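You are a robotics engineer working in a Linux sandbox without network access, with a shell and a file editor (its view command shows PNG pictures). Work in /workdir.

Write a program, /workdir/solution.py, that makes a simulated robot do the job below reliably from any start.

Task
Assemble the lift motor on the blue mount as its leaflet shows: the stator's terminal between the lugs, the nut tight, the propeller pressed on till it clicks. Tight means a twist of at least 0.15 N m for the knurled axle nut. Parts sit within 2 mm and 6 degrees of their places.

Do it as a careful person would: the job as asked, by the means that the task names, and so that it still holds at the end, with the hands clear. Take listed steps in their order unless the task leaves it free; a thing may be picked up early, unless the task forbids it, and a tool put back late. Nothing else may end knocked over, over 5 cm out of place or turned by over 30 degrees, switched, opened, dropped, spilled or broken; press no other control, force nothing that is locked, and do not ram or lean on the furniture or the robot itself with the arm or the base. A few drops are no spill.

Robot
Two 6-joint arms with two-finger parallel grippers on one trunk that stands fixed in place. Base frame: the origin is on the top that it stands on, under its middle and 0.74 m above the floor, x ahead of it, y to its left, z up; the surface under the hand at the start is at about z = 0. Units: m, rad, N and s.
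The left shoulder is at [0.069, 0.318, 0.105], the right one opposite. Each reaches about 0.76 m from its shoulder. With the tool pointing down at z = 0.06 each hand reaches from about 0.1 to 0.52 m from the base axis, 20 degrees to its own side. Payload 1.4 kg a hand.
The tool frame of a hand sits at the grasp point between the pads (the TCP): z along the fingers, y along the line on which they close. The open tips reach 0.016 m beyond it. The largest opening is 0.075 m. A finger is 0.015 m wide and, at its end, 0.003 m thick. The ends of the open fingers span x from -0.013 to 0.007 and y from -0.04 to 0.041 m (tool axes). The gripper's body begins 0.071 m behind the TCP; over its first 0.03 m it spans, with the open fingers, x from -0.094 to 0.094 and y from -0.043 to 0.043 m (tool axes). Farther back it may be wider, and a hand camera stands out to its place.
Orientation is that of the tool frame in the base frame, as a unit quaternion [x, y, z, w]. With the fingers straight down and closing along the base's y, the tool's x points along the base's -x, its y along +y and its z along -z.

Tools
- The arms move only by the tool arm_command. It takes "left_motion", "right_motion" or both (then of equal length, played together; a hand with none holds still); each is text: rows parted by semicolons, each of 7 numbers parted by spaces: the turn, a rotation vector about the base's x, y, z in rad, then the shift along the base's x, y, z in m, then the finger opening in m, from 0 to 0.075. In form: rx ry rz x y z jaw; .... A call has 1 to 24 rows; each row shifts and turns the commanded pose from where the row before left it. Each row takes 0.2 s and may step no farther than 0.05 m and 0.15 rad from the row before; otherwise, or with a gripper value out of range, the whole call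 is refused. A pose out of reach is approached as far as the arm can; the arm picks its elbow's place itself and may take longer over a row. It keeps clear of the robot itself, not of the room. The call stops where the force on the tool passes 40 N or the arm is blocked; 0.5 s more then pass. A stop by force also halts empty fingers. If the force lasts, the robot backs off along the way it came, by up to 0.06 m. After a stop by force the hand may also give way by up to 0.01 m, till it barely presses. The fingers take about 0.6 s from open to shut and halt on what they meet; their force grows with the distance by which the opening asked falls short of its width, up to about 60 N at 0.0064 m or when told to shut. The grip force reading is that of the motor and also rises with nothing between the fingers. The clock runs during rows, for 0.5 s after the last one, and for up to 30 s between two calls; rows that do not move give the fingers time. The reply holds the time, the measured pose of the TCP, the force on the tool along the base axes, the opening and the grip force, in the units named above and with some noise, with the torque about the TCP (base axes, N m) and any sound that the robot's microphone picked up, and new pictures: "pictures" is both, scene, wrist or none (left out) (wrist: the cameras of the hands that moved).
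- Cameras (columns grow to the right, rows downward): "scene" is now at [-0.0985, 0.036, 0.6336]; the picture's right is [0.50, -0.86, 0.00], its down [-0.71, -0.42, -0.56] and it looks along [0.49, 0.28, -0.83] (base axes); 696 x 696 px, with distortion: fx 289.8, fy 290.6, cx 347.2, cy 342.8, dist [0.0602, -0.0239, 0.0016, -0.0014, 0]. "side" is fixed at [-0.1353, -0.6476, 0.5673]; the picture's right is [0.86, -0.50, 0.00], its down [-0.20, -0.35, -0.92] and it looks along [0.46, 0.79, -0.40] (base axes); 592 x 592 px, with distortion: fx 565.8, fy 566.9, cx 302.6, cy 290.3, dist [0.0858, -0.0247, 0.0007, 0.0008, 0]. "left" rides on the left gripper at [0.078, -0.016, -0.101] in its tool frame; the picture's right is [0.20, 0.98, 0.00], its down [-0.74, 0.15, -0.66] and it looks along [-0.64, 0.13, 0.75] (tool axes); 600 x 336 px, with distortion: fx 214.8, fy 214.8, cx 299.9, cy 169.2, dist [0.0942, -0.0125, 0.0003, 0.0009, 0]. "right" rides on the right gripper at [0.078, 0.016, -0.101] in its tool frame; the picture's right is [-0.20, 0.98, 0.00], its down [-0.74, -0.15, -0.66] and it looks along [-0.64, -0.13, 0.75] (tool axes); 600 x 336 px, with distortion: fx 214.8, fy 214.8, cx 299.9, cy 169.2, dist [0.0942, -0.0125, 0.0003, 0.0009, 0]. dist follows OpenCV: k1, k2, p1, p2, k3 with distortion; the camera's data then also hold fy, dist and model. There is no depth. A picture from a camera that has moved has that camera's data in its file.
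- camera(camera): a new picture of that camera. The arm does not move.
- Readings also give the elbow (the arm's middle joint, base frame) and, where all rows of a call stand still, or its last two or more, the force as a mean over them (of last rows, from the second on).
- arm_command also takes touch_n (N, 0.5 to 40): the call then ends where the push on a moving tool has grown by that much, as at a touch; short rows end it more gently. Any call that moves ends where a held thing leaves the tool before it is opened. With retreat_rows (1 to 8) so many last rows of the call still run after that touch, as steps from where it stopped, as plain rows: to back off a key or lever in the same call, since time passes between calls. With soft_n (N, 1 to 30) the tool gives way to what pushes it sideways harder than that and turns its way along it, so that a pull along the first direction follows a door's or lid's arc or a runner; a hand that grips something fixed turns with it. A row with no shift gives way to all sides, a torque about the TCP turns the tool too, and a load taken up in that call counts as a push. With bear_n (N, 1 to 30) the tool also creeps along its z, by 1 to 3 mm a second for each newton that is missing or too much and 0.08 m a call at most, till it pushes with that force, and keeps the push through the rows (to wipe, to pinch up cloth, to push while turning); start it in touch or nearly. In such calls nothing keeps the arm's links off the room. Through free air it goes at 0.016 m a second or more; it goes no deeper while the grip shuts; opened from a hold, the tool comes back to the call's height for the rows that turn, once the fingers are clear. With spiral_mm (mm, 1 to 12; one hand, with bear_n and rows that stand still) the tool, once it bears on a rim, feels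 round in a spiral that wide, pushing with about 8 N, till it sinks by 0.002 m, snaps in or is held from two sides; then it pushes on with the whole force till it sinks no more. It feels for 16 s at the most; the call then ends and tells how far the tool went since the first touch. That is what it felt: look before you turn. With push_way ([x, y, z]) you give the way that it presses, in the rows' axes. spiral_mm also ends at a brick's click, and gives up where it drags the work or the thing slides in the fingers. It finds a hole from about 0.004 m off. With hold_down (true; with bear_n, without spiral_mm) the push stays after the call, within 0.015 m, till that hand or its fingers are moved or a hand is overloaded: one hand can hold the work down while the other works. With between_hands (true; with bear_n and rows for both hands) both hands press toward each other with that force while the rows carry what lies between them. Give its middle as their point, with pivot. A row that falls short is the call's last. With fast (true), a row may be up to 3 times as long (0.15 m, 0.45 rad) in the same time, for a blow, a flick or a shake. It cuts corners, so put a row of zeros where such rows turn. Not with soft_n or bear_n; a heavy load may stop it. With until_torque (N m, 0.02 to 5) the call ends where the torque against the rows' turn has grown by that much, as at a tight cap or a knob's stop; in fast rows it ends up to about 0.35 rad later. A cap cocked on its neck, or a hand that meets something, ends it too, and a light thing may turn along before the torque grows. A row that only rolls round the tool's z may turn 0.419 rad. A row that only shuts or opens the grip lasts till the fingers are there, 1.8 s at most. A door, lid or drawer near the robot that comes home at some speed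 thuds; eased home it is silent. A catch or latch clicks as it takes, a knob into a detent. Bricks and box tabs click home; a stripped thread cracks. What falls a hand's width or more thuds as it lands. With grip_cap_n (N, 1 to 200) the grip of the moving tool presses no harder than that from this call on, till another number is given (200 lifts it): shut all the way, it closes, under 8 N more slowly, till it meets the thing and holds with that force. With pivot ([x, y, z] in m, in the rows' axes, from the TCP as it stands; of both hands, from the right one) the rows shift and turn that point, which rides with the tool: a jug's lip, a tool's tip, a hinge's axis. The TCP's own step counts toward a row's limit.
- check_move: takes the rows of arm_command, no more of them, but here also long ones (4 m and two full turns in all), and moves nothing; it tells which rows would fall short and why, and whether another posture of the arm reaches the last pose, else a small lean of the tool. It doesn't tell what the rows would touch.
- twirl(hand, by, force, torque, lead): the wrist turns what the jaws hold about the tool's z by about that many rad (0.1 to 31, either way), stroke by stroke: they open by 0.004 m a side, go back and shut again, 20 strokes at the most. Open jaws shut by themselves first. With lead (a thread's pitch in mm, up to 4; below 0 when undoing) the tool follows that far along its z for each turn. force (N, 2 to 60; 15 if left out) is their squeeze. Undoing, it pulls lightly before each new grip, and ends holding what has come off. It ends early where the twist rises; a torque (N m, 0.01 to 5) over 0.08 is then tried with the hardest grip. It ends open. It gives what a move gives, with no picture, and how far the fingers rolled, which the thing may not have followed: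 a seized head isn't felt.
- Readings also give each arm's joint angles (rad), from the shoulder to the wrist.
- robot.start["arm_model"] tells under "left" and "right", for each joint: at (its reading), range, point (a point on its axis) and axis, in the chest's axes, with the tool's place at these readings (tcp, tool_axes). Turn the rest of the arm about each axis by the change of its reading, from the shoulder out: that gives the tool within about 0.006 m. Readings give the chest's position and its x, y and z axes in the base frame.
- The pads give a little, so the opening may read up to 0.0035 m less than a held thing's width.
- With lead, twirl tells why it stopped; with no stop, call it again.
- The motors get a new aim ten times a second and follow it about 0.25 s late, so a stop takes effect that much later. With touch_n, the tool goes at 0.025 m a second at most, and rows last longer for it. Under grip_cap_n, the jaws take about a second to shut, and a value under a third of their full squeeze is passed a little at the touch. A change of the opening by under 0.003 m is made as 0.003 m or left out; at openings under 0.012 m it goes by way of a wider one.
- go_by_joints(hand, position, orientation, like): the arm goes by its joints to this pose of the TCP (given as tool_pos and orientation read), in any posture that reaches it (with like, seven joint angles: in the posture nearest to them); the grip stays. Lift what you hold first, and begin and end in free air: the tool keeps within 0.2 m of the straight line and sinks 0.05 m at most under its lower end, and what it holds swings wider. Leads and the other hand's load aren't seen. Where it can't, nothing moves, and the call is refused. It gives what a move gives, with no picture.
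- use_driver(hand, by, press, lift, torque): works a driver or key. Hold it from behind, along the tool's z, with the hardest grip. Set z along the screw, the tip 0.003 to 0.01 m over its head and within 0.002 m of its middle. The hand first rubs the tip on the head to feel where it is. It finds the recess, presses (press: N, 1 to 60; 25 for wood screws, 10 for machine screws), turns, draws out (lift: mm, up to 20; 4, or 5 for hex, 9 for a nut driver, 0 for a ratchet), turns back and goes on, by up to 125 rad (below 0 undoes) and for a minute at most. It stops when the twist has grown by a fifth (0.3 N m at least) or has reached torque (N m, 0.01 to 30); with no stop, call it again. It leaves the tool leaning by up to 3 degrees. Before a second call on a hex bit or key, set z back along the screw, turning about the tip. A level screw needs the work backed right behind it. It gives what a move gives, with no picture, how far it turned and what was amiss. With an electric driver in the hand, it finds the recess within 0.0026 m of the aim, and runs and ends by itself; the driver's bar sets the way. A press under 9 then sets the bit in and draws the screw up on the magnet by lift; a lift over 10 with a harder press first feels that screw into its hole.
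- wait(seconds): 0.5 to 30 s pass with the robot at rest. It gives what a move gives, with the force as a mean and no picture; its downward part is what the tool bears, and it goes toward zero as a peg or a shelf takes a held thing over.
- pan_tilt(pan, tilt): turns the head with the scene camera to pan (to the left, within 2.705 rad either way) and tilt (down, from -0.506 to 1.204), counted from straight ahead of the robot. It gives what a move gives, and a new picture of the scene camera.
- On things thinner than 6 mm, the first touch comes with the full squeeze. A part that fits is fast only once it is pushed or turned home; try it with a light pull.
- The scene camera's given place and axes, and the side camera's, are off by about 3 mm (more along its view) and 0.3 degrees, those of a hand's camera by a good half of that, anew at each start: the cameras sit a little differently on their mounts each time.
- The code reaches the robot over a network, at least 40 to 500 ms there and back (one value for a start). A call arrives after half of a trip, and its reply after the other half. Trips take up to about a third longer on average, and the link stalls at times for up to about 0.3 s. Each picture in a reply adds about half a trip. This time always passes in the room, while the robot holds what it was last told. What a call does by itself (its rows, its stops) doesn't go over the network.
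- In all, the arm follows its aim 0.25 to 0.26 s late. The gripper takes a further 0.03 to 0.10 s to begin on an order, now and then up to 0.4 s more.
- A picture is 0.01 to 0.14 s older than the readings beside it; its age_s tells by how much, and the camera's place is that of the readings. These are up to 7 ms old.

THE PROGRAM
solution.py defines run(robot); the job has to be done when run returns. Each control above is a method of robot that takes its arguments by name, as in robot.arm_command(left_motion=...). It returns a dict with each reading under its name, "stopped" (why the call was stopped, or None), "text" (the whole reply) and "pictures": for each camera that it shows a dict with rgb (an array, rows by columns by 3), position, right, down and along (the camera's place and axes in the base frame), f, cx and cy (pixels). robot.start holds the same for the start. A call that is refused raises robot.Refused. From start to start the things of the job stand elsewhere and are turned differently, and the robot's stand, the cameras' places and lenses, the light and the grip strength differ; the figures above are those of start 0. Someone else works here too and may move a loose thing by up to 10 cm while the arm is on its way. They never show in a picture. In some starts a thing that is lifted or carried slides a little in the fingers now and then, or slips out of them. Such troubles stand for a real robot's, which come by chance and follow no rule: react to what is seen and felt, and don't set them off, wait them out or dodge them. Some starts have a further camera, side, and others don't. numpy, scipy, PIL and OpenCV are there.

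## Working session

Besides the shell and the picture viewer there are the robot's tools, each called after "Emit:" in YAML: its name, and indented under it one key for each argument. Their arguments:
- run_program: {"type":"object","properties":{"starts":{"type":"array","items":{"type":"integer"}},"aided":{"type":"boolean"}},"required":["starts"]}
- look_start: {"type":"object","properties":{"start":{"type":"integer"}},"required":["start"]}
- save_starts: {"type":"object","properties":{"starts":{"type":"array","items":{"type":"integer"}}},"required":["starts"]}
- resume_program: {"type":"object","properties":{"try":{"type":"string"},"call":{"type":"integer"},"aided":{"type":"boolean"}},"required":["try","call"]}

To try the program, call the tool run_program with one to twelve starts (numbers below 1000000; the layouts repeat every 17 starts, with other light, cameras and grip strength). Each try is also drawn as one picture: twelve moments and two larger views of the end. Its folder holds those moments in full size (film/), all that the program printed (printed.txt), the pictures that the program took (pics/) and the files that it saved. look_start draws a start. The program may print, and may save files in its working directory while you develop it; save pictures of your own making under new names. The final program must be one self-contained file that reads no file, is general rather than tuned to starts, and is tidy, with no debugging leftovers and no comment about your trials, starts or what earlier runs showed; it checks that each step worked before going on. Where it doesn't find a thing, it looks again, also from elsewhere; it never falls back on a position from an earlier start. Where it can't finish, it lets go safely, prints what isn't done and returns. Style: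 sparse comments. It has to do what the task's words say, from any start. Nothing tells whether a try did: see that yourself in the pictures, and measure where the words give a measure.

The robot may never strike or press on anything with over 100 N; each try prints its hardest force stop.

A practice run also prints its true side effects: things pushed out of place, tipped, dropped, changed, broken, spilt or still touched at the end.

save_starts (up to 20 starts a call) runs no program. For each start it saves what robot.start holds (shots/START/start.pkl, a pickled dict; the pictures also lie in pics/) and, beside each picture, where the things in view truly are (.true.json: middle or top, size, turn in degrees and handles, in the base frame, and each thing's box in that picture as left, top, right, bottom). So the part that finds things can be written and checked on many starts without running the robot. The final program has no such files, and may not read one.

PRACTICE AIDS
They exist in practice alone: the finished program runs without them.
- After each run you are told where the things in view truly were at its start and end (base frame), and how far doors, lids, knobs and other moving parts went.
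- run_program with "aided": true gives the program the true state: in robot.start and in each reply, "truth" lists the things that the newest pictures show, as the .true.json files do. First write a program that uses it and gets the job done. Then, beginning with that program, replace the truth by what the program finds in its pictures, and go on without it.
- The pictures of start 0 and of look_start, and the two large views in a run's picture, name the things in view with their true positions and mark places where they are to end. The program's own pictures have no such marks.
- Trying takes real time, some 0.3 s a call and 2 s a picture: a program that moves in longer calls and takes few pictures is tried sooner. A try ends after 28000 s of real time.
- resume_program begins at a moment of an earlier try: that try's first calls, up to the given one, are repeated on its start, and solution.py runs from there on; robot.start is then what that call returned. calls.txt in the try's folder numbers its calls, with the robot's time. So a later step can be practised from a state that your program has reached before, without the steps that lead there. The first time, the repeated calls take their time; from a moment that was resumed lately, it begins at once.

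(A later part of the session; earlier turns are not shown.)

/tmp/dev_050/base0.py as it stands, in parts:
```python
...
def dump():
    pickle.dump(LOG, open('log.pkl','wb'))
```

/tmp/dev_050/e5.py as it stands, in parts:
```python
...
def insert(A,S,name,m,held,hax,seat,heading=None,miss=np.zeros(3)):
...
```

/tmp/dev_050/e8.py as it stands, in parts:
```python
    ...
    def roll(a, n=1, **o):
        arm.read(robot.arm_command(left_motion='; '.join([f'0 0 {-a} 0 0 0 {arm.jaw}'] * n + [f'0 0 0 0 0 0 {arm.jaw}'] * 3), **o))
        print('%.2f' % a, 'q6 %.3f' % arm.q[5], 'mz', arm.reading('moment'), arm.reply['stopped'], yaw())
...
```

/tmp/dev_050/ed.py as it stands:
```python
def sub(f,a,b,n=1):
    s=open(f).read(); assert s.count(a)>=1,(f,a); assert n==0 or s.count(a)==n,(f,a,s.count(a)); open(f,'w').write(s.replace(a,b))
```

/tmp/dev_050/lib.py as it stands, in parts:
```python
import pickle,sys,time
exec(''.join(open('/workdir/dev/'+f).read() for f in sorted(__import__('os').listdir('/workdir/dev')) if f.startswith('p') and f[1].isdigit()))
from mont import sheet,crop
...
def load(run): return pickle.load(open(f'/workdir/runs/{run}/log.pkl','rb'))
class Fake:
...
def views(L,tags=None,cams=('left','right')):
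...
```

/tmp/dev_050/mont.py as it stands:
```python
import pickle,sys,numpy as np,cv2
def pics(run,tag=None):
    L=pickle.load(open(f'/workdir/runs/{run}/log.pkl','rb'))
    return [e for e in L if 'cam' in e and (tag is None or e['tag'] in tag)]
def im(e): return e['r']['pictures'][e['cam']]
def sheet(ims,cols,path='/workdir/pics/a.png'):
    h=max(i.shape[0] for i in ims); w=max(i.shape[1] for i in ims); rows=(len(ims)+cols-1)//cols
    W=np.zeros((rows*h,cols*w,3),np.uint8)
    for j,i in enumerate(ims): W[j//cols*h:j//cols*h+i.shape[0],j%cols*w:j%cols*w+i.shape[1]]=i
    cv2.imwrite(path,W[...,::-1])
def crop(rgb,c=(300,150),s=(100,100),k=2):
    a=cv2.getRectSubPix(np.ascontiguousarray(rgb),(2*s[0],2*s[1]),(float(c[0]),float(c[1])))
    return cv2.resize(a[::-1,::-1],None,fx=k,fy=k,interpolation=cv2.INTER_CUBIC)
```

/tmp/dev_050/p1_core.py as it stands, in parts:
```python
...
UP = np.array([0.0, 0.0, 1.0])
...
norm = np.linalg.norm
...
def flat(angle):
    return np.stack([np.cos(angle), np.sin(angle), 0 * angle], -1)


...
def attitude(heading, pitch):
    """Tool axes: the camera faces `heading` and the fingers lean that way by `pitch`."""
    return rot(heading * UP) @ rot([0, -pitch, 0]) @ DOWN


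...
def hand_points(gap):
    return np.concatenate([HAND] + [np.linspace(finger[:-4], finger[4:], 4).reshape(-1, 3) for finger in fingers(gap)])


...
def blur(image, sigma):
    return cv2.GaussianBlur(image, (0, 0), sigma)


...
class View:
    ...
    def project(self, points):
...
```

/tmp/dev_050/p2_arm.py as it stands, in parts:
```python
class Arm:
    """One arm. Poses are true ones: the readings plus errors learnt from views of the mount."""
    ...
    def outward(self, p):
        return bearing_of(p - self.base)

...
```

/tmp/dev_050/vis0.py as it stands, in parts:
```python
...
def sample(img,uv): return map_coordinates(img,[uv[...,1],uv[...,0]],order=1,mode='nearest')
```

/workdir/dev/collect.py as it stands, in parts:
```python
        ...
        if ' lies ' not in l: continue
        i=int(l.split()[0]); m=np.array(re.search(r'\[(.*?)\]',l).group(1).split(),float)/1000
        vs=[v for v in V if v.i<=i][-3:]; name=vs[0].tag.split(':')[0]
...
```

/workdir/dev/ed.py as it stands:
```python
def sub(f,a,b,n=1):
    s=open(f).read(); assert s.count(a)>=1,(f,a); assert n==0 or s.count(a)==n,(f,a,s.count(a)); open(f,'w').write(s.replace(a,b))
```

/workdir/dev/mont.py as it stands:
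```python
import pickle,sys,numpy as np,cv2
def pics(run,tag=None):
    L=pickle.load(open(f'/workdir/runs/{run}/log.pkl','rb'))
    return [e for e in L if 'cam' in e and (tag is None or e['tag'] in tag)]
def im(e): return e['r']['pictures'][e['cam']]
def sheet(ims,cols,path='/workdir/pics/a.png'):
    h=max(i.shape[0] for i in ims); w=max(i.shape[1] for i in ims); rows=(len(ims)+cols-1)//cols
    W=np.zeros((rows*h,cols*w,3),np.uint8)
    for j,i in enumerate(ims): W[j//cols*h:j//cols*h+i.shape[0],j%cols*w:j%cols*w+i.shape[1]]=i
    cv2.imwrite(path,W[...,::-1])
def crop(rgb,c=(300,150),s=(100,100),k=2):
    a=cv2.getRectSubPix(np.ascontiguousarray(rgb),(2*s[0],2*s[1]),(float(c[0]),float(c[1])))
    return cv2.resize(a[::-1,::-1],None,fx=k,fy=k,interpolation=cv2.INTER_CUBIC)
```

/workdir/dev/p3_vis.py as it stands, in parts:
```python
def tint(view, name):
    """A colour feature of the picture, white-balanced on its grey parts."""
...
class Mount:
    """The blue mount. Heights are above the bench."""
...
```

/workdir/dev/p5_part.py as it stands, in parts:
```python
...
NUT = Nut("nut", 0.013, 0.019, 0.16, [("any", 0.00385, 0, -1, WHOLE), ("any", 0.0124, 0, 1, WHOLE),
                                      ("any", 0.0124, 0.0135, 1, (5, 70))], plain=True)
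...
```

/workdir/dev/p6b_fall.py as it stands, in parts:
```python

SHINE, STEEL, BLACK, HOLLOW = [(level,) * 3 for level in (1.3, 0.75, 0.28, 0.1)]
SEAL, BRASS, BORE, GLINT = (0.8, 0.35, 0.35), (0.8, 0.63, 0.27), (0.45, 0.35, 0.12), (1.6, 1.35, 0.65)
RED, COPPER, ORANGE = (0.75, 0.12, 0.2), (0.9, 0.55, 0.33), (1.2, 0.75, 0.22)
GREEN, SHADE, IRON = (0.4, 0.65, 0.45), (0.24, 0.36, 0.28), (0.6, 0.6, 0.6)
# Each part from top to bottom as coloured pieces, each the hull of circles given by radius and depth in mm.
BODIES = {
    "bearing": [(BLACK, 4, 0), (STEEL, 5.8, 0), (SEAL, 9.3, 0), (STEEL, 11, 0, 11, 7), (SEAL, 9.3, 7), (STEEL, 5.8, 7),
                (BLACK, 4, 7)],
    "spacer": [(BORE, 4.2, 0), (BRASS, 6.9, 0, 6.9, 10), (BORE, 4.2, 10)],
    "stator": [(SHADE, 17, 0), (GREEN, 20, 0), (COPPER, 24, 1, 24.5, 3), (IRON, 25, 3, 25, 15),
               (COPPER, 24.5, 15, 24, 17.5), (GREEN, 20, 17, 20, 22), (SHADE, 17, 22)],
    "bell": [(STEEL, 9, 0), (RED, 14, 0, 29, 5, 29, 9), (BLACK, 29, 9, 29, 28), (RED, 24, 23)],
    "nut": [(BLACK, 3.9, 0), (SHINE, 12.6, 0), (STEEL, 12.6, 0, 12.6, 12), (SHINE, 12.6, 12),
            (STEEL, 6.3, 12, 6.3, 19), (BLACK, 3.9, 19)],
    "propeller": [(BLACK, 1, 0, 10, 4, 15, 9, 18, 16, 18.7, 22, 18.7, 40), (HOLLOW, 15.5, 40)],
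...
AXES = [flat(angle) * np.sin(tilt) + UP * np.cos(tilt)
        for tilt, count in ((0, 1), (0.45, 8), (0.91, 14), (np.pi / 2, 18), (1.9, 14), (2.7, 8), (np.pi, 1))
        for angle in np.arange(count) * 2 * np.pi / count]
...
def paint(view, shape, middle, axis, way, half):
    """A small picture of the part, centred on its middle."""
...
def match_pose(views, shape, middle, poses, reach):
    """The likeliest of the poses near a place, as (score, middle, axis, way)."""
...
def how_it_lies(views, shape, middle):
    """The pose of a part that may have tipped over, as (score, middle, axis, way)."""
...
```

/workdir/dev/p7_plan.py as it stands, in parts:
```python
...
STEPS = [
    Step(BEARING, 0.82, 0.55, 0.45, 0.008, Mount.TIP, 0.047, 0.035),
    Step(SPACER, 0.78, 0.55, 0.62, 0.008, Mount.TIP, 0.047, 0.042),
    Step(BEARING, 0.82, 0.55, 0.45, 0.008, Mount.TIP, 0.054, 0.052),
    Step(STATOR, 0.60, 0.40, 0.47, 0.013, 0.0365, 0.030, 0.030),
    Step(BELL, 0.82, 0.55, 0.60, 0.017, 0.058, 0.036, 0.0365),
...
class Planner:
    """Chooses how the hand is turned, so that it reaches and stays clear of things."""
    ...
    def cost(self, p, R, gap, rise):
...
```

```bash
cd /workdir; for r in 8 9; do echo == $r; sed -n '/== nut 0/,/== propeller/p' runs/055_start$r/notes.txt | grep -v -e ' held' -e foot -e enter -e miss -e measure -e stroke -e twist -e axle -e '!' -e ' down' -e ' grip' | cut -c1-130 | sed -n '/DROP/,$p' | head -130; done
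```

```text
== 8
321 DROP [467.2 -101.8 103.6]
321 MISHAP DROP
321 == nut 1
324 new 0.211 [510.0 -102.0 22.0]
330 lies 0.561 [511.4 -105.3 14.0] 0.000 0.000 T(513 -108 z8-27 t180 y63.0)
332 inspect 1 0.396 [512.1 -105.8 23.6] None T(513 -108 z8-27 t180 y63.0)
336 tri 2 [510.7 -104.3 22.7]
336 plan right 2.923 0.350 -0.400 0.400
343 MISHAP it isn't where it was
343 == nut 2
347 new 0.207 [510.0 -104.0 22.0]
353 lies 0.536 [510.6 -106.0 14.0] 7.448 0.000 T(513 -108 z8-27 t180 y63.0)
355 inspect 1 0.018 [507.8 -105.4 23.0] None T(513 -108 z8-27 t180 y63.0)
355 inspect 0.553 -0.091 [504.8 -105.9 26.1] None T(513 -108 z8-27 t180 y63.0)
357 inspect 1 0.308 [509.8 -107.7 20.1] None T(513 -108 z8-27 t180 y63.0)
361 tri 3 [510.1 -105.6 19.6]
361 plan right 3.151 0.250 1.000 -0.200
364 MISHAP it isn't where it was
364 == nut 3
368 new 0.211 [510.0 -102.0 22.0]
374 lies 0.545 [509.9 -107.4 14.0] 10.534 45.000 T(513 -108 z8-27 t180 y63.0)
376 inspect 1 0.345 [508.9 -107.2 21.4] None T(513 -108 z8-27 t180 y63.0)
380 tri 3 [511.0 -107.3 21.1]
380 plan right 3.404 0.250 -0.400 -0.400
389 MISHAP it isn't where it was
389 == nut 4
393 new 0.203 [510.0 -102.0 22.0]
399 lies 0.540 [507.9 -105.4 14.0] 16.655 26.565 T(513 -108 z8-27 t180 y63.0)
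400 overturn right 4.065 [505.2 -105.8 21.9] -0.200 0.440 [197.9 -128.2 17.6] -1.320 0.660
403 again 0.429 [0.5 0.1 0.6]
405 reach [-0.3 -1.7 1.1] T(513 -108 z8-27 t180 y63.0) [507.9 -105.4 14.0]
412 carried 0.025 T(204 -132 z35-61 t169 y26.0)
423 lies 0.670 [205.4 -131.9 4.0] 16.655 -116.565 T(206 -136 z0-19 t180 y25.0)
424 overturn right 2.183 [205.1 -132.3 12.9] 0.250 -0.220 [192.5 -49.3 19.4] 1.590 -0.440
427 again 0.672 [-0.5 -0.6 -0.3]
429 reach [-0.7 -1.5 4.1] T(206 -136 z0-19 t180 y25.0) [205.4 -131.9 4.0]
436 carried 0.025 T(193 -55 z30-56 t169 y116.0)
447 lies 0.672 [194.4 -50.0 6.0] 14.568 -105.152 T(194 -54 z0-19 t180 y116.0)
449 inspect 1 0.291 [195.5 -49.8 14.9] None T(194 -54 z0-19 t180 y116.0)
453 tri 3 [195.4 -51.8 14.6]
453 plan right 1.427 0.250 0.000 -0.400
456 MISHAP it isn't where it was
456 == nut 5
460 new 0.155 [184.0 -42.0 22.0]
466 lies 0.645 [196.7 -51.4 6.0] 22.387 -171.127 T(194 -54 z0-19 t180 y116.0)
467 overturn right 2.972 [193.3 -52.0 14.4] -0.920 0.220 [374.2 -140.2 19.6] -1.300 -0.220
470 again 0.611 [0.0 0.0 0.0]
472 reach [-1.6 -2.5 1.5] T(194 -54 z0-19 t180 y116.0) [196.7 -51.4 6.0]
479 carried 0.023 T(376 -146 z28-59 t156 y64.0)
490 lies 0.622 [368.1 -137.7 14.0] 7.448 0.000 T(373 -140 z8-27 t180 y66.0)
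492 inspect 1 0.347 [369.5 -137.6 22.6] None T(373 -140 z8-27 t180 y66.0)
496 tri 3 [370.7 -138.1 20.1]
496 plan right 1.348 0.250 0.800 -0.200
501 MISHAP it isn't where it was
501 == nut 6
505 new 0.270 [372.0 -134.0 22.0]
511 lies 0.629 [367.9 -138.7 14.0] 10.534 45.000 T(373 -140 z8-27 t180 y66.0)
513 inspect 1 0.236 [367.6 -139.6 23.3] None T(373 -140 z8-27 t180 y66.0)
513 inspect 0.689 0.229 [367.2 -140.3 24.5] None T(373 -140 z8-27 t180 y66.0)
515 inspect 1 0.461 [369.3 -140.2 20.0] None T(373 -140 z8-27 t180 y66.0)
519 tri 3 [369.7 -138.9 21.6]
519 plan right 1.808 0.250 -0.200 0.400
528 MISHAP it isn't where it was
528 == nut 7
532 new 0.278 [372.0 -134.0 22.0]
538 lies 0.625 [371.4 -139.4 12.0] 10.534 135.000 T(373 -140 z8-27 t180 y66.0)
540 inspect 1 0.420 [372.7 -139.9 19.9] None T(373 -140 z8-27 t180 y66.0)
544 tri 3 [370.0 -140.1 22.2]
544 plan right 1.336 0.250 0.000 0.400
551 MISHAP it isn't where it was
551 == nut 8
555 new 0.265 [372.0 -134.0 22.0]
561 lies 0.631 [374.0 -138.0 14.0] 25.783 180.000 T(373 -140 z8-27 t180 y66.0)
562 overturn right 2.652 [372.4 -138.0 22.8] -0.600 -0.110 [170.5 -103.2 19.4] 1.590 -0.440
565 again 0.528 [-1.0 1.2 -0.6]
567 reach [-0.1 -0.6 1.1] T(373 -140 z8-27 t180 y66.0) [374.0 -138.0 14.0]
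574 carried 0.023 T(174 -108 z32-61 t162 y-140.0)
585 lies 0.666 [176.7 -105.2 4.0] 13.863 -117.820 T(176 -110 z0-19 t180 y-141.0)
587 inspect 1 0.348 [179.0 -108.7 13.3] None T(176 -110 z0-19 t180 y-141.0)
591 tri 3 [175.8 -108.6 17.9]
591 plan right 2.148 0.350 0.000 -0.600
594 MISHAP it isn't where it was
594 == nut 9
598 new 0.134 [164.0 -98.0 22.0]
604 lies 0.636 [174.0 -108.0 6.0] 180.000 0.000 T(176 -110 z0-19 t180 y-141.0)
605 overturn right 19.881 [170.4 -109.7 7.6] -0.610 0.550 [198.7 13.1 18.9] 1.300 -0.440
608 again 0.487 [0.9 0.0 1.3]
610 reach [-2.0 -2.5 6.0] T(176 -110 z0-19 t180 y-141.0) [174.0 -108.0 6.0]
617 carried 0.023 T(199 9 z20-59 t124 y-6.0)
631 lies 0.699 [216.0 5.6 6.0] 180.000 0.000 T(216 -2 z0-19 t180 y-18.0)
632 overturn left 18.912 [213.2 9.1 7.1] 0.200 0.660 [322.4 313.6 18.9] 1.290 -0.440
635 again 0.411 [-0.0 -1.4 2.1]
637 reach [-3.5 4.5 6.7] T(216 -2 z0-19 t180 y-18.0) [216.0 5.6 6.0]
644 carried 0.024 T(321 314 z17-58 t119 y131.0)
656 lies 0.465 [317.1 319.5 4.0] 90.000 -100.000 T(318 319 z-5-29 t90 y174.0)
657 overturn left 13.957 [316.1 313.7 9.4] 1.340 0.330 [238.5 -10.8 19.4] -1.600 -0.440
661 again 0.635 [2.0 4.2 4.6]
663 reach [-4.0 -1.3 1.8] T(318 319 z-5-29 t90 y174.0) [317.1 319.5 4.0]
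671 carried 0.023 T(235 -18 z18-56 t48 y-2.0)
684 lies 0.378 [237.3 -13.5 8.0] 52.139 25.714 T(238 -15 z-8-30 t52 y-6.0)
686 new 0.159 [228.0 -2.0 22.0]
692 lies 0.390 [236.7 -10.0 6.0] 52.139 25.714 T(238 -15 z-8-30 t52 y-6.0)
693 overturn right 3.800 [238.5 -9.1 13.9] -0.570 -0.110 [195.9 -128.2 17.6] -1.320 0.660
696 again 0.423 [-1.1 -0.8 -0.5]
698 reach [0.3 -2.3 3.9] T(238 -15 z-8-30 t52 y-6.0) [236.7 -10.0 6.0]
705 carried 0.023 T(197 -132 z35-59 t9 y-47.0)
716 lies 0.808 [194.6 -130.8 4.0] 0.000 0.000 T(196 -133 z0-19 t0 y-47.0)
718 inspect 1 0.923 [193.9 -132.4 15.3] None T(196 -133 z0-19 t0 y-47.0)
722 tri 3 [195.1 -131.8 13.5]
722 plan right 1.514 0.250 -0.400 0.200
732 MISHAP it slipped out of the fingers
== 9
391 DROP [291.9 138.7 104.2]
391 MISHAP DROP
391 == nut 1
394 new 0.190 [256.0 154.0 22.0]
400 lies 0.638 [248.0 149.3 20.0] 7.448 90.000 T(252 149 z8-27 t180 y49.0)
402 inspect 1 0.174 [247.1 156.6 27.3] None T(252 149 z8-27 t180 y49.0)
402 inspect 0.619 0.157 [248.2 155.7 24.4] None T(252 149 z8-27 t180 y49.0)
402 inspect 0.444 -0.036 [135.2 74.1 28.0] None T(252 149 z8-27 t180 y49.0)
404 inspect 1 0.381 [245.4 150.6 31.5] None T(252 149 z8-27 t180 y49.0)
408 tri 3 [249.4 152.2 23.0]
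408 plan left 0.287 0.030 -0.200 0.000
444 == nut 2
450 == nut 3
452 plan left 0.526 0.030 -0.200 -0.400
457 MISHAP the fingers didn't close on it
457 == nut 4
469 new 0.065 [242.0 270.0 22.0]
475 lies 0.155 [226.0 250.6 30.0] 148.014 -141.900 T(323 271 z-1-28 t157 y-98.0)
475 new 0.027 [264.0 252.1 92.1]
481 lies 0.139 [290.0 276.1 10.0] 144.448 49.850 T(323 271 z-1-28 t157 y-98.0)
485 new 0.091 [250.0 292.0 22.0]
491 lies 0.255 [279.6 327.9 26.0] 134.081 52.733 T(323 271 z-1-28 t157 y-98.0)
491 new 0.095 [314.0 318.0 22.0]
497 lies 0.210 [309.9 316.7 12.0] 104.897 160.000 T(323 271 z-1-28 t157 y-98.0)
500 new 0.077 [296.0 348.0 22.0]
506 lies 0.267 [282.7 349.4 16.0] 90.000 -100.000 T(323 271 z-1-28 t157 y-98.0)
514 new 0.029 [322.0 272.0 26.0]
520 lies 0.399 [328.0 273.3 16.0] 33.232 180.000 T(323 271 z-1-28 t157 y-98.0)
525 MISHAP it isn't in sight
525 == nut 5
537 new 0.060 [242.0 270.0 22.0]
543 lies 0.175 [216.6 306.6 32.0] 75.146 107.620 T(323 271 z-1-28 t157 y-98.0)
543 new 0.038 [264.0 252.1 92.1]
549 lies 0.142 [288.0 224.1 8.0] 148.014 -38.100 T(323 271 z-1-28 t157 y-98.0)
554 new 0.085 [252.0 294.0 22.0]
560 lies 0.258 [280.3 329.1 24.0] 134.081 52.733 T(323 271 z-1-28 t157 y-98.0)
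560 new 0.084 [310.0 226.0 22.0]
566 lies 0.134 [299.4 240.7 48.0] 90.000 167.448 T(323 271 z-1-28 t157 y-98.0)
569 new 0.086 [296.0 348.0 22.0]
575 lies 0.212 [314.7 332.6 20.0] 61.709 123.304 T(323 271 z-1-28 t157 y-98.0)
575 new 0.056 [258.0 232.0 22.0]
581 lies 0.168 [227.9 251.9 30.0] 180.000 0.000 T(323 271 z-1-28 t157 y-98.0)
594 new 0.039 [322.0 272.0 26.0]
601 lies 0.431 [327.4 276.1 14.0] 36.023 -130.127 T(323 271 z-1-28 t157 y-98.0)
601 MISHAP it isn't in sight
601 == nut 6
612 new 0.066 [240.0 268.0 22.0]
618 lies 0.158 [226.0 250.6 28.0] 150.207 -155.756 T(323 271 z-1-28 t157 y-98.0)
618 new 0.055 [262.0 232.0 22.0]
624 lies 0.137 [232.4 254.1 20.0] 93.965 180.000 T(323 271 z-1-28 t157 y-98.0)
624 new 0.054 [264.0 252.1 92.1]
630 lies 0.167 [267.2 253.8 56.0] 157.464 27.862 T(323 271 z-1-28 t157 y-98.0)
634 new 0.101 [308.0 192.0 22.0]
640 lies 0.287 [312.0 171.9 26.0] 104.854 92.380 T(323 271 z-1-28 t157 y-98.0)
640 new 0.085 [254.0 294.0 22.0]
646 lies 0.268 [277.4 329.9 24.0] 134.347 80.245 T(323 271 z-1-28 t157 y-98.0)
649 new 0.086 [296.0 348.0 22.0]
655 lies 0.217 [280.0 320.0 24.0] 153.694 -17.009 T(323 271 z-1-28 t157 y-98.0)
668 new 0.027 [322.0 272.0 26.0]
675 lies 0.458 [333.3 272.0 20.0] 75.103 180.000 T(323 271 z-1-28 t157 y-98.0)
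675 MISHAP it isn't in sight
675 == nut 7
686 new 0.061 [242.0 270.0 22.0]
692 lies 0.156 [229.3 251.4 28.0] 180.000 0.000 T(323 271 z-1-28 t157 y-98.0)
692 new 0.037 [264.0 252.1 92.1]
698 lies 0.139 [231.7 256.8 20.0] 93.965 180.000 T(323 271 z-1-28 t157 y-98.0)
702 new 0.083 [310.0 224.0 22.0]
708 lies 0.286 [292.4 189.6 44.0] 104.725 104.763 T(323 271 z-1-28 t157 y-98.0)
708 new 0.076 [252.0 294.0 22.0]
714 lies 0.269 [279.6 329.1 24.0] 134.081 52.733 T(323 271 z-1-28 t157 y-98.0)
717 new 0.060 [258.0 232.0 22.0]
723 lies 0.162 [266.6 254.6 56.0] 158.933 45.000 T(323 271 z-1-28 t157 y-98.0)
723 new 0.080 [296.0 348.0 22.0]
729 lies 0.257 [278.7 326.9 26.0] 145.060 68.021 T(323 271 z-1-28 t157 y-98.0)
737 new 0.035 [322.0 272.0 26.0]
743 lies 0.372 [332.7 270.7 24.0] 90.000 167.448 T(323 271 z-1-28 t157 y-98.0)
748 MISHAP it isn't in sight
748 == nut 8
760 new 0.059 [242.0 270.0 22.0]
766 lies 0.150 [229.3 252.1 28.0] 180.000 0.000 T(323 271 z-1-28 t157 y-98.0)
766 new 0.041 [264.0 252.1 92.1]
772 lies 0.171 [267.7 252.5 56.0] 158.067 8.157 T(323 271 z-1-28 t157 y-98.0)
776 new 0.086 [312.0 228.0 22.0]
782 lies 0.201 [276.9 200.0 54.0] 58.699 7.069 T(323 271 z-1-28 t157 y-98.0)
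782 new 0.075 [254.0 294.0 22.0]
788 lies 0.238 [280.3 329.9 24.0] 134.081 52.733 T(323 271 z-1-28 t157 y-98.0)
791 new 0.058 [260.0 232.0 22.0]
797 lies 0.165 [229.1 251.3 28.0] 180.000 0.000 T(323 271 z-1-28 t157 y-98.0)
797 new 0.078 [296.0 348.0 22.0]
803 lies 0.240 [310.7 338.0 20.0] 90.000 112.552 T(323 271 z-1-28 t157 y-98.0)
811 new 0.035 [322.0 272.0 26.0]
817 lies 0.394 [328.7 273.3 14.0] 33.232 180.000 T(323 271 z-1-28 t157 y-98.0)
822 MISHAP it isn't in sight
822 == nut 9
834 new 0.076 [260.0 234.0 22.0]
840 lies 0.134 [262.7 198.0 38.0] 75.275 -95.237 T(323 271 z-1-28 t157 y-98.0)
840 new 0.069 [240.0 268.0 22.0]
847 lies 0.132 [227.9 251.9 30.0] 180.000 0.000 T(323 271 z-1-28 t157 y-98.0)
851 new 0.087 [312.0 228.0 22.0]
857 lies 0.115 [285.3 204.6 18.0] 90.000 -94.897 T(323 271 z-1-28 t157 y-98.0)
857 new 0.079 [254.0 294.0 22.0]
863 lies 0.178 [275.3 325.6 34.0] 158.067 -8.157 T(323 271 z-1-28 t157 y-98.0)
866 new 0.077 [296.0 348.0 22.0]
872 lies 0.205 [314.0 334.0 20.0] 59.226 131.352 T(323 271 z-1-28 t157 y-98.0)
874 new 0.053 [234.0 240.0 22.0]
880 lies 0.251 [214.4 209.9 56.0] 39.841 -88.927 T(323 271 z-1-28 t157 y-98.0)
892 new 0.027 [322.0 272.0 26.0]
899 lies 0.390 [329.4 270.6 14.0] 33.999 166.634 T(323 271 z-1-28 t157 y-98.0)
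899 MISHAP it isn't in sight
```

```bash
cd /workdir && cat > /tmp/n1.py <<'E'
import sys; sys.path.insert(0,'/workdir/dev')
from lib import *
import re,glob,os
C=[]
for f in sorted(glob.glob('/workdir/runs/0[3-9]*/notes.txt')):
    run=f.split('/')[-2]; cur=None; items=[]
    if not os.path.exists(f.replace('notes.txt','log.pkl')): continue
    for l in open(f):
        w=l.split()
        if len(w)>2 and w[1]=='==': cur=w[2]
        if len(w)>2 and w[1]=='lies' and cur=='nut':
            m=np.array([float(x) for x in re.search(r'\[(.*?)\]',l).group(1).split()])/1000
            t=re.search(r'T\((\S+) (\S+) z(-?\d+)-(\d+) t(\d+) y(.*?)\)',l)
            if t: items.append((int(w[0]),m,[float(x) for x in t.groups()],float(w[2]),float(l.split(']')[1].split()[0])))
    if not items: continue
    L=load(run)
    try: arms,V=views(L[:items[-1][0]+1],('nut',))
    except Exception as e: print(run,'err',e); continue
    V={v.i:v for v in V}; nf=0; last=None
    for c,m,t,s,tilt in items:
        if not all(i in V for i in (c-4,c-2,c)): continue
        near=norm(m[:2]*1000-t[:2])<22
        if not near:
            nf+=1
            if nf>8: continue
        vs=[V[i] for i in (c-4,c-2,c)]
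        for v in vs:
            v.e=None; v.A=None; v.cache={}
        C.append(dict(run=run,call=c,views=vs,mid=m,truth=t,near=near,score=s,tilt=tilt))
import lib
pickle.dump(C,open('/tmp/nuts.pkl','wb'))
for k in C:
    if k['near']: print(k['run'],k['call'],k['truth'][4],'->',k['tilt'],k['score'])
print(len(C),sum(k['near'] for k in C))
E
python3 /tmp/n1.py | column -c 200; cat > /tmp/n2.py <<'E'
import sys; sys.path.insert(0,'/workdir/dev')
from lib import *
C=[k for k in pickle.load(open('/tmp/nuts.pkl','rb')) if k['near']]
ims=[]
def pick(f,n):
    seen=set(); out=[]
    for k in C:
        key=(k['run'],k['truth'][0]//20)
        if f(k['truth'][4]) and key not in seen: seen.add(key); out.append(k)
    return out[-n:]
for k in pick(lambda t:t>170,8)+pick(lambda t:t<5,4):
    a=UP*(1 if k['truth'][4]<90 else -1)
    for v in k['views']:
        ims.append(crop(v.rgb,v.project(k['mid']),(22,22),4))
    P=paint(v,NUT,k['mid'],a,None,22)[:-1,:-1]
    ims.append(cv2.resize(np.clip(P[::-1,::-1]*140,0,255).astype(np.uint8),None,fx=4,fy=4,interpolation=cv2.INTER_NEAREST))
sheet(ims,8)
E
python3 /tmp/n2.py
```

```text
bash: column: command not found
Exception ignored on flushing sys.stdout:
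BrokenPipeError: [Errno 32] Broken pipe
```

View /workdir/pics/a.png

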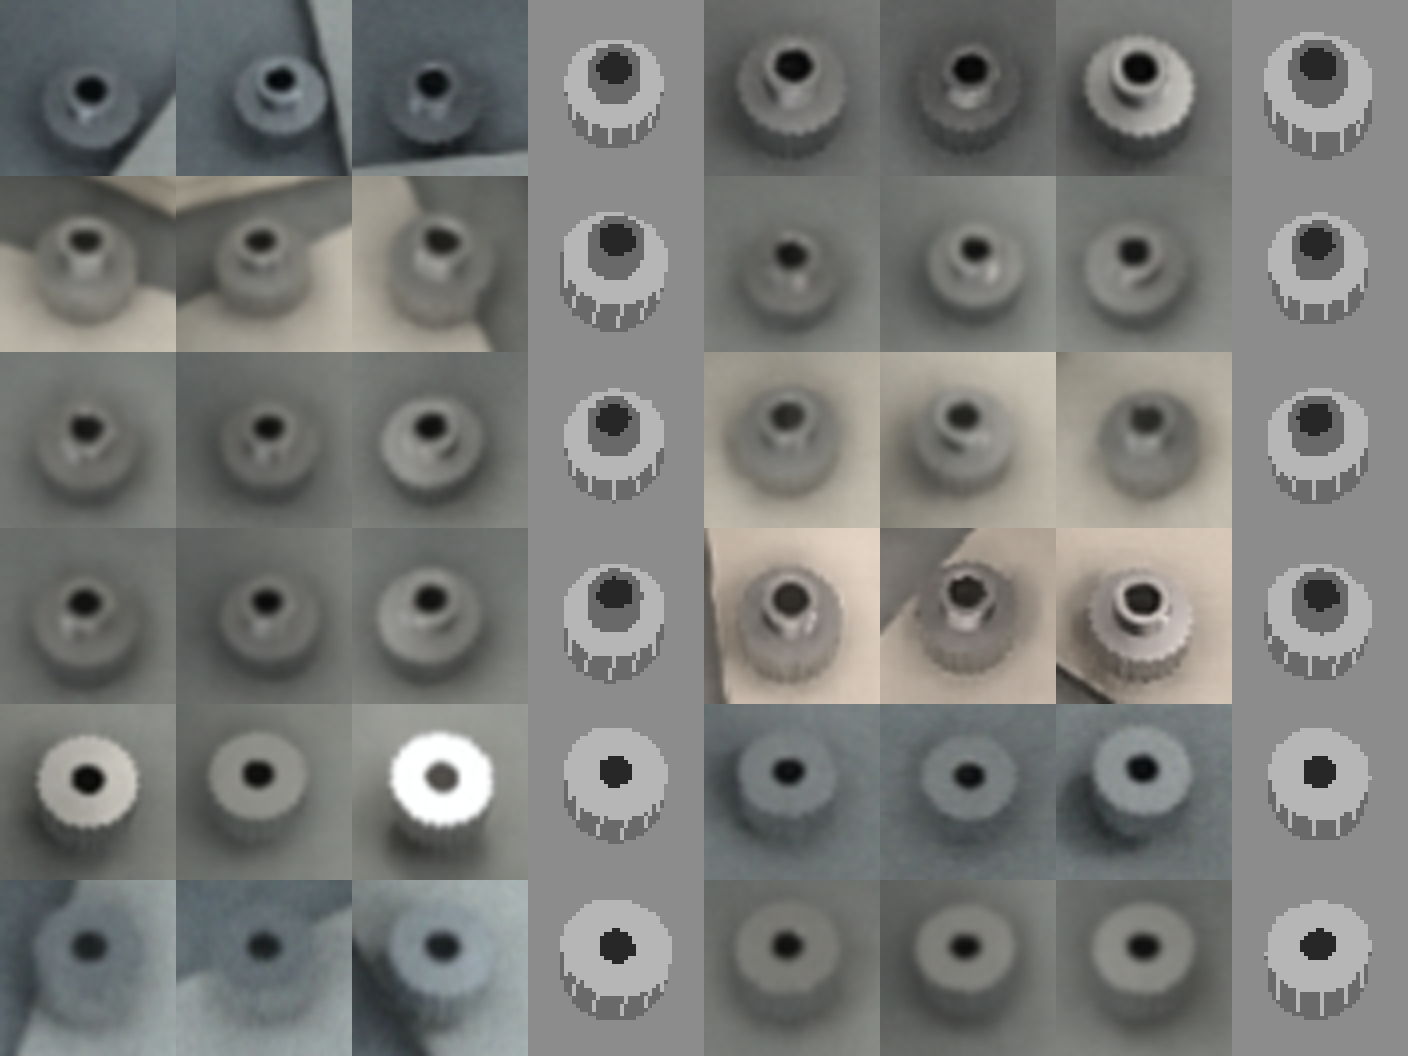

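```bash
cd /workdir && cat > /tmp/n3.py <<'E'
import sys; sys.path.insert(0,'/workdir/dev')
from lib import *
import lib
A=pickle.load(open('/tmp/nuts.pkl','rb')); C=[k for k in A if k['near']]
print(len(A),len(C),np.unique([k['truth'][4] for k in C],return_counts=True))
ring=flat(np.arange(24)*np.pi/12)
def rough(view,top,radii):
    light=np.log(tint(view,'light')+0.1); uv=view.project(top)
    steps=np.stack(np.meshgrid(*[np.arange(-5,5.1,0.5)]*2),-1).reshape(-1,2)
    shift=steps[sample(blur(light,1.5),uv+steps).argmin()]
    v=sample(light,view.project(top+ring[:,None]*np.array(radii)[:,None])+shift)
    return np.sqrt(np.mean((v-np.roll(v,2,0))**2))
for k in C:
    t=k['truth'][4]
    if 25<t<155: continue
    s,m,a,_=match_pose(k['views'],NUT,k['mid'],[(UP,None)],0.01)
    s2,m2,a2,_=match_pose(k['views'],NUT,k['mid'],[(-UP,None)],0.01)
    print(k['run'],k['call'],int(t),'up %.2f inv %.2f'%(s,s2),np.round([rough(v,m+UP*0.0095,[0.007,0.0085]) for v in k['views']],3))
E
python3 /tmp/n3.py
```

```text
79 62 (array([  0.,  52.,  90., 157., 180.]), array([ 9, 21,  9,  6, 17]))
031_start90 280 0 up 0.74 inv 0.60 [0.016 0.013 0.029]
038_start137 275 180 up 0.51 inv 0.54 [0.118 0.135 0.12 ]
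038_start137 301 180 up 0.61 inv 0.68 [0.148 0.16  0.208]
038_start137 449 0 up 0.80 inv 0.60 [0.036 0.014 0.003]
038_start142 237 0 up 0.73 inv 0.58 [0.017 0.04  0.01 ]
045_start160 303 0 up 0.76 inv 0.58 [0.013 0.01  0.025]
049_start188 837 0 up 0.78 inv 0.62 [0.012 0.016 0.011]
055_start4 636 0 up 0.79 inv 0.60 [0.036 0.008 0.002]
055_start6 479 0 up 0.77 inv 0.61 [0.014 0.013 0.014]
055_start7 394 0 up 0.68 inv 0.56 [0.021 0.017 0.032]
055_start8 330 180 up 0.57 inv 0.52 [0.117 0.063 0.111]
055_start8 353 180 up 0.53 inv 0.50 [0.096 0.105 0.096]
055_start8 374 180 up 0.53 inv 0.50 [0.121 0.079 0.09 ]
055_start8 399 180 up 0.52 inv 0.51 [0.105 0.075 0.112]
055_start8 423 180 up 0.64 inv 0.60 [0.084 0.085 0.092]
055_start8 447 180 up 0.65 inv 0.62 [0.068 0.088 0.1  ]
055_start8 466 180 up 0.60 inv 0.62 [0.062 0.083 0.103]
055_start8 490 180 up 0.61 inv 0.55 [0.076 0.133 0.106]
055_start8 511 180 up 0.61 inv 0.56 [0.113 0.128 0.106]
055_start8 538 180 up 0.62 inv 0.60 [0.099 0.127 0.099]
055_start8 561 180 up 0.62 inv 0.60 [0.112 0.13  0.116]
055_start8 585 180 up 0.62 inv 0.63 [0.083 0.074 0.093]
055_start8 604 180 up 0.57 inv 0.63 [0.115 0.164 0.071]
055_start8 631 180 up 0.55 inv 0.70 [0.258 0.222 0.271]
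055_start8 716 0 up 0.83 inv 0.62 [0.009 0.01  0.013]
055_start9 400 180 up 0.63 inv 0.63 [0.156 0.202 0.205]
055_start9 520 157 up 0.33 inv 0.33 [0.161 0.154 0.182]
055_start9 601 157 up 0.36 inv 0.39 [0.166 0.109 0.23 ]
055_start9 675 157 up 0.33 inv 0.34 [0.147 0.166 0.188]
055_start9 743 157 up 0.25 inv 0.28 [0.173 0.164 0.158]
055_start9 817 157 up 0.33 inv 0.33 [0.181 0.151 0.208]
055_start9 899 157 up 0.30 inv 0.32 [0.237 0.084 0.166]
```

```bash
cd /workdir && cat > /tmp/n4.py <<'E'
import sys; sys.path.insert(0,'/workdir/dev')
from lib import *
import lib
from multiprocessing import Pool
cv2.setNumThreads(1)
A=pickle.load(open('/tmp/nuts.pkl','rb'))
seen=set(); B=[]
for k in A:
    key=(k['run'],k['truth'][0]//10,k['truth'][4],k['near'],None if k['near'] else k['call'])
    if sum(x==key for x in B)<2: k['use']=True
    B.append(key)
A=[k for k in A if k.get('use')]
g=lambda v:(v,)*3
head=[(BLACK,3.9,0),(SHINE,12.6,0),(STEEL,12.6,0,12.6,12),(SHINE,12.6,12)]
VAR={'A':head+[(STEEL,6.3,12,6.3,19),(BLACK,3.9,19)],
 'B':head+[(STEEL,7.3,12),(SHINE,6,12,6,19),(BLACK,3.9,19)],
 'C':head+[(STEEL,7.3,12),(g(1.05),6,12,6,19),(g(1.4),6,19),(BLACK,3.9,19)],
 'D':[(BLACK,3.9,0),(g(1.15),12.6,0),(g(.85),12.6,0,12.6,12),(g(1.15),12.6,12),(g(.85),7.3,12),(g(1.3),6,12,6,19),(BLACK,3.9,19)],
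 'E':[(BLACK,3.9,0),(g(1.15),12.6,0),(g(.8),12.6,0,12.6,12),(g(1.15),12.6,12),(g(1.5),6,12,6,17),(g(1.15),6,19),(BLACK,3.9,19)],
}
tilts=np.degrees(np.arccos(np.array(AXES)[:,2]))
def f(a):
    name,i=a; k=A[i]; lib.BODIES['nut']=VAR[name]
    s,m,ax,_=how_it_lies(k['views'],NUT,np.r_[k['mid'][:2],0.016])
    return s,np.degrees(np.arccos(np.clip(ax[2],-1,1)))
with Pool(2) as P:
    for name in VAR:
        r=np.array(P.map(f,[(name,i) for i in range(len(A))])); near=np.array([k['near'] for k in A]); t=np.array([k['truth'][4] for k in A])
        print(name,'false',np.sort(r[~near,0])[-4:])
        for c in np.unique(t[near]):
            w=near&(t==c); print('  ',c,r[w,1].round().astype(int),r[w,0].round(2))
E
time python3 /tmp/n4.py
```

```text
A false [0.295 0.373 0.403 0.424]
   0.0 [0 0 0 0 0 0 0 0 0] [0.74 0.79 0.73 0.76 0.77 0.79 0.77 0.68 0.8 ]
   52.0 [49 52 52 56 50 57 56 51 52 52] [0.53 0.5  0.53 0.54 0.38 0.33 0.47 0.45 0.38 0.4 ]
   90.0 [90 75 90 90 90 90 90 90 90] [0.54 0.42 0.45 0.46 0.5  0.43 0.42 0.52 0.46]
   157.0 [90 30] [0.4  0.43]
   180.0 [ 37 180   7  15  20  15  20  11  11  19 180 173 180] [0.54 0.68 0.57 0.53 0.67 0.67 0.65 0.61 0.63 0.67 0.64 0.69 0.63]
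B false [0.313 0.373 0.384 0.436]
   0.0 [0 0 0 0 0 0 0 0 0] [0.74 0.79 0.73 0.76 0.77 0.79 0.77 0.68 0.8 ]
   52.0 [ 49  52  50  56  52  83  55  51 109  53] [0.53 0.39 0.45 0.48 0.31 0.32 0.39 0.36 0.33 0.37]
   90.0 [90 83 90 90 90 97 90 83 90] [0.51 0.4  0.45 0.43 0.49 0.39 0.33 0.45 0.47]
   157.0 [ 90 150] [0.41 0.46]
   180.0 [171 180 180 180 180 180 180 180 180 180 180 173 180] [0.63 0.76 0.62 0.59 0.71 0.73 0.74 0.65 0.66 0.74 0.75 0.76 0.7 ]
C false [0.323 0.393 0.408 0.459]
   0.0 [0 0 0 0 0 0 0 0 0] [0.74 0.79 0.73 0.76 0.77 0.79 0.77 0.68 0.8 ]
   52.0 [49 52 52 56 50 83 52 51 45 52] [0.5  0.44 0.52 0.51 0.35 0.32 0.47 0.43 0.36 0.35]
   90.0 [90 83 90 90 90 97 83 90 90] [0.53 0.41 0.47 0.48 0.49 0.43 0.41 0.49 0.46]
   157.0 [ 75 150] [0.44 0.46]
   180.0 [171 180 180 180 180 180 180 180 180 180 180 173 180] [0.63 0.75 0.6  0.59 0.69 0.71 0.73 0.64 0.65 0.73 0.74 0.76 0.69]
D false [0.291 0.379 0.394 0.447]
   0.0 [ 0  7  7  0  0 11  0  0  0] [0.8  0.69 0.77 0.71 0.72 0.68 0.73 0.73 0.77]
   52.0 [49 54 57 56 52 90 55 59 90 60] [0.53 0.43 0.46 0.46 0.32 0.3  0.43 0.38 0.33 0.38]
   90.0 [90 83 90 90 90 97 83 75 90] [0.47 0.4  0.42 0.42 0.49 0.38 0.35 0.45 0.39]
   157.0 [97 97] [0.54 0.56]
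   180.0 [124 180 180 180 169 173 180 180 180 180 162 169 180] [0.61 0.72 0.64 0.63 0.71 0.7  0.7  0.67 0.66 0.72 0.64 0.61 0.71]
E false [0.31  0.376 0.405 0.445]
   0.0 [ 0  7  0  0 16 11  0  0  0] [0.8  0.71 0.77 0.71 0.74 0.69 0.73 0.73 0.77]
   52.0 [ 49  54  52  50  90  94  55  53 100  60] [0.53 0.38 0.42 0.44 0.28 0.29 0.4  0.36 0.32 0.39]
   90.0 [90 90 90 90 90 90 75 83 90] [0.47 0.34 0.44 0.43 0.49 0.35 0.34 0.42 0.44]
   157.0 [109 108] [0.47 0.49]
   180.0 [124 180   7 180 173 173 180  11  11 180 180 173 180] [0.58 0.73 0.63 0.6  0.7  0.71 0.7  0.67 0.68 0.71 0.64 0.62 0.71]
real	4m57.765s
user	9m11.417s
sys	0m0.510s
```

```bash
cd /workdir/dev && python3 - <<'E'
from ed import sub
sub('/workdir/dev/p6b_fall.py','''    "nut": [(BLACK, 3.9, 0), (SHINE, 12.6, 0), (STEEL, 12.6, 0, 12.6, 12), (SHINE, 12.6, 12),
            (STEEL, 6.3, 12, 6.3, 19), (BLACK, 3.9, 19)],''','''    "nut": [(BLACK, 3.9, 0), (SHINE, 12.6, 0), (STEEL, 12.6, 0, 12.6, 12), (SHINE, 12.6, 12), (STEEL, 7.3, 12),
            (PALE, 6, 12, 6, 19), (SHINE, 6, 19), (BLACK, 3.9, 19)],''')
sub('/workdir/dev/p6b_fall.py','''SHINE, STEEL, BLACK, HOLLOW = [(level,) * 3 for level in (1.3, 0.75, 0.28, 0.1)]''','''SHINE, PALE, STEEL, IRON, BLACK, HOLLOW = [(level,) * 3 for level in (1.3, 1.05, 0.75, 0.6, 0.28, 0.1)]''')
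sub('/workdir/dev/p6b_fall.py','''GREEN, SHADE, IRON = (0.4, 0.65, 0.45), (0.24, 0.36, 0.28), (0.6, 0.6, 0.6)''','''GREEN, SHADE = (0.4, 0.65, 0.45), (0.24, 0.36, 0.28)''')
E
cat > /tmp/n5.py <<'E'
import sys; sys.path.insert(0,'/workdir/dev')
from lib import *
L=load('055_start8'); arm=Arm(Fake(L[0]['r']),'right'); e=L[605]; print(arm.chain.limits.T)
arm.errors=e['state']['arms'][1]['errors']
P=Planner(arm,Mount(*e['mount']),STEPS[:5],[],lambda:0)
pitches=np.linspace(-0.88,0.88,17); print('     ',pitches)
for spot,z in (((198.7,13.1),13),((198,-128),13),((300,-120),13),((198,-128),6.5),((198,-128),25)):
  for roll in (-1.6,-1.3,-0.6,0,0.6,1.3,1.6):
    out=[]
    for pitch in pitches:
        pt=np.r_[spot,z]/1000; R=attitude(arm.outward(pt)+roll,pitch); p=pt-R@[-0.001,0,0.006]
        c=P.cost(p,R,0.05,0.025); h=hand_points(0.05); low=(p+h@R.T)[h[:,2]<-0.03,2].min()
        out.append('%4.1f'%c if c<np.inf else ' low' if low<0.01 else ' kin')
    print(spot,z,'%4.1f'%roll,' '.join(out))
E
python3 /tmp/n5.py; grep -h -A4 "overturn" /workdir/runs/055*/notes.txt | grep -e overturn -e reach | awk '/overturn/{a=$8" "$13; next} {print a, $3,$4,$5}' | head -50 | paste - - - 
```

```text
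[[-2.583 -1.536  0.035 -1.536  0.035 -2.059]
 [ 3.019  2.059  3.054  1.536  3.107  2.059]]
      [-0.88 -0.77 -0.66 -0.55 -0.44 -0.33 -0.22 -0.11  0.    0.11  0.22  0.33  0.44  0.55  0.66  0.77  0.88]
(198.7, 13.1) 13 -1.6  low  low  low  1.5  0.8  0.8  0.8  0.8  0.8  0.8  0.8  0.8  0.8  0.8  0.8  0.8  low
(198.7, 13.1) 13 -1.3  low  low  low  4.7  1.8  0.6  0.5  0.5  0.5  0.5  0.5  0.7  2.4  4.8  6.9  7.8  low
(198.7, 13.1) 13 -0.6  low  low  low  kin  kin  0.1  0.1  0.1  0.1  0.1  0.1  0.1  0.1  0.1  0.1  0.1  low
(198.7, 13.1) 13  0.0  low  low  low  kin  kin  kin  0.0  0.0  0.0  0.0  0.0  0.0  0.0  0.0  0.0  0.0  low
(198.7, 13.1) 13  0.6  low  low  low  kin  kin  0.1  0.1  0.1  0.1  0.1  0.1  0.1  0.1  0.1  0.1  0.1  low
(198.7, 13.1) 13  1.3  low  low  low  0.5  0.5  0.5  0.5  0.5  0.5  0.5  0.5  0.5  0.5  0.5  0.5  0.5  low
(198.7, 13.1) 13  1.6  low  low  low  0.8  0.8  0.8  0.8  0.8  0.8  0.8  0.8  0.8  0.8  0.8  0.8  0.8  low
(198, -128) 13 -1.6  low  low  low  0.8  0.8  0.8  0.8  0.8  0.8  0.8  0.8  0.8  0.8  0.8  0.8  kin  low
(198, -128) 13 -1.3  low  low  low  0.5  0.5  0.5  0.5  0.5  0.5  0.5  0.5  0.5  0.5  0.5  0.5  0.5  low
(198, -128) 13 -0.6  low  low  low  0.1  0.1  0.1  0.1  0.1  0.1  0.1  0.1  0.1  0.1  0.1  0.1  0.1  low
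(198, -128) 13  0.0  low  low  low  0.0  0.0  0.0  0.0  0.0  0.0  0.0  0.0  0.0  0.0  0.4  1.1  1.5  low
(198, -128) 13  0.6  low  low  low  0.1  0.1  0.1  0.1  0.1  0.1  0.1  0.1  0.1  0.1  0.1  0.1  0.1  low
(198, -128) 13  1.3  low  low  low  0.5  0.5  0.5  0.5  0.5  0.5  0.5  0.5  0.5  0.5  0.5  0.5  0.5  low
(198, -128) 13  1.6  low  low  low  0.8  0.8  0.8  0.8  0.8  0.8  0.8  0.8  0.8  0.8  0.8  kin  kin  low
(300, -120) 13 -1.6  low  low  low  0.8  0.8  0.8  0.8  0.8  0.8  0.8  0.8  0.8  0.8  0.8  0.8  0.8  low
(300, -120) 13 -1.3  low  low  low  0.5  0.5  0.5  0.5  0.5  0.5  0.5  0.5  0.5  0.5  0.5  0.5  0.5  low
(300, -120) 13 -0.6  low  low  low  kin  0.1  0.1  0.1  0.1  0.1  0.1  0.1  0.1  0.1  0.1  0.1  0.1  low
(300, -120) 13  0.0  low  low  low  kin  kin  0.0  0.0  0.0  0.0  0.0  0.0  0.0  0.0  0.0  0.0  0.0  low
(300, -120) 13  0.6  low  low  low  kin  0.1  0.1  0.1  0.1  0.1  0.1  0.1  0.1  0.1  0.1  0.1  0.1  low
(300, -120) 13  1.3  low  low  low  0.5  0.5  0.5  0.5  0.5  0.5  0.5  0.5  0.5  0.5  0.5  0.5  0.5  low
(300, -120) 13  1.6  low  low  low  0.8  0.8  0.8  0.8  0.8  0.8  0.8  0.8  0.8  0.8  0.8  0.8  kin  low
(198, -128) 6.5 -1.6  low  low  low  0.8  0.8  0.8  0.8  0.8  0.8  0.8  0.8  0.8  0.8  0.8  0.8  low  low
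(198, -128) 6.5 -1.3  low  low  low  0.5  0.5  0.5  0.5  0.5  0.5  0.5  0.5  0.5  0.5  0.5  0.5  low  low
(198, -128) 6.5 -0.6  low  low  low  0.1  0.1  0.1  0.1  0.1  0.1  0.1  0.1  0.1  0.1  0.1  0.1  low  low
(198, -128) 6.5  0.0  low  low  low  0.0  0.0  0.0  0.0  0.0  0.0  0.0  0.0  0.0  0.0  0.4  1.1  low  low
(198, -128) 6.5  0.6  low  low  low  0.1  0.1  0.1  0.1  0.1  0.1  0.1  0.1  0.1  0.1  0.1  0.1  low  low
(198, -128) 6.5  1.3  low  low  low  0.5  0.5  0.5  0.5  0.5  0.5  0.5  0.5  0.5  0.5  0.5  0.5  low  low
(198, -128) 6.5  1.6  low  low  low  0.8  0.8  0.8  0.8  0.8  0.8  0.8  0.8  0.8  0.8  0.8  kin  low  low
(198, -128) 25 -1.6  low  low  0.8  0.8  0.8  0.8  0.8  0.8  0.8  0.8  0.8  0.8  0.8  0.8  0.8  kin  low
(198, -128) 25 -1.3  low  low  0.5  0.5  0.5  0.5  0.5  0.5  0.5  0.5  0.5  0.5  0.5  0.5  0.5  0.5  low
(198, -128) 25 -0.6  low  low  kin  0.1  0.1  0.1  0.1  0.1  0.1  0.1  0.1  0.1  0.1  0.1  0.1  0.1  low
(198, -128) 25  0.0  low  low  kin  kin  0.0  0.0  0.0  0.0  0.0  0.0  0.0  0.0  0.0  0.4  1.1  1.5  low
(198, -128) 25  0.6  low  low  kin  0.1  0.1  0.1  0.1  0.1  0.1  0.1  0.1  0.1  0.1  0.1  0.1  0.1  low
(198, -128) 25  1.3  low  low  0.5  0.5  0.5  0.5  0.5  0.5  0.5  0.5  0.5  0.5  0.5  0.5  0.5  0.5  low
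(198, -128) 25  1.6  low  low  0.8  0.8  0.8  0.8  0.8  0.8  0.8  0.8  0.8  0.8  0.8  0.8  kin  kin  low
0.130 1.300 arm_command ["left hand	0.130 1.600 arm_command ["left hand	0.130 1.600 arm_command ["left hand
-0.000 1.300 arm_command ["left hand	-0.010 1.300 arm_command ["left hand	-0.000 1.600 arm_command ["left hand
-0.000 1.600 arm_command ["left hand	-0.000 1.600 arm_command ["left hand	-0.000 1.600 arm_command ["left hand
-0.000 1.600 arm_command ["left hand	0.130 1.600 arm_command ["left hand	0.560 1.300 [-5.1 -6.9 6.6]
0.740 -1.310 [-2.6 -1.2 5.5]	-0.200 1.590 [-1.0 -0.5 0.0]	0.680 -1.320 [-0.3 1.2 1.8]
-0.850 -1.310 [-0.3 -0.0 1.4]	-1.030 -1.610 [0.7 -1.0 1.3]	0.640 1.300 [-1.6 -3.7 8.2]
-1.020 1.290 [0.5 1.2 0.6]	0.200 -1.290 [-2.0 3.7 -1.2]	-1.280 1.290 [0.3 0.8 0.2]
1.520 -1.320 [-0.5 -1.1 0.8]	-1.330 -1.310 [-1.6 -1.5 1.1]	0.740 -1.320 [-1.5 0.0 0.7]
1.570 1.310 [-1.4 -0.8 -1.3]	0.250 1.290 [0.7 1.7 3.1]	1.480 1.590 [-0.5 -2.4 1.7]
-1.340 1.310 [1.6 -2.8 12.6]	-0.200 -1.320 [-0.3 -1.7 1.1]	0.250 1.590 [-0.7 -1.5 4.1]
-0.920 -1.300 [-1.6 -2.5 1.5]	-0.600 1.590 [-0.1 -0.6 1.1]	-0.610 1.300 [-2.0 -2.5 6.0]
0.200 1.290 [-3.5 4.5 6.7]	1.340 -1.600 [-4.0 -1.3 1.8]	-0.570 -1.320 [0.3 -2.3 3.9]
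0.090 1.300 arm_command ["left hand	0.090 1.300 [-1.9 6.5 20.9]	0.090 1.300 arm_command ["left hand
0.090 1.300 [-3.3 5.1 19.8]	0.090 1.300 arm_command ["left hand	0.090 1.300 [-2.5 5.8 19.1]
0.090 1.300 arm_command ["left hand	0.090 1.300 [-5.8 10.2 32.8]	0.090 1.300 arm_command ["left hand
0.090 1.300 [-3.2 9.4 31.6]	0.210 -1.320 [-0.6 1.6 7.5]	
```

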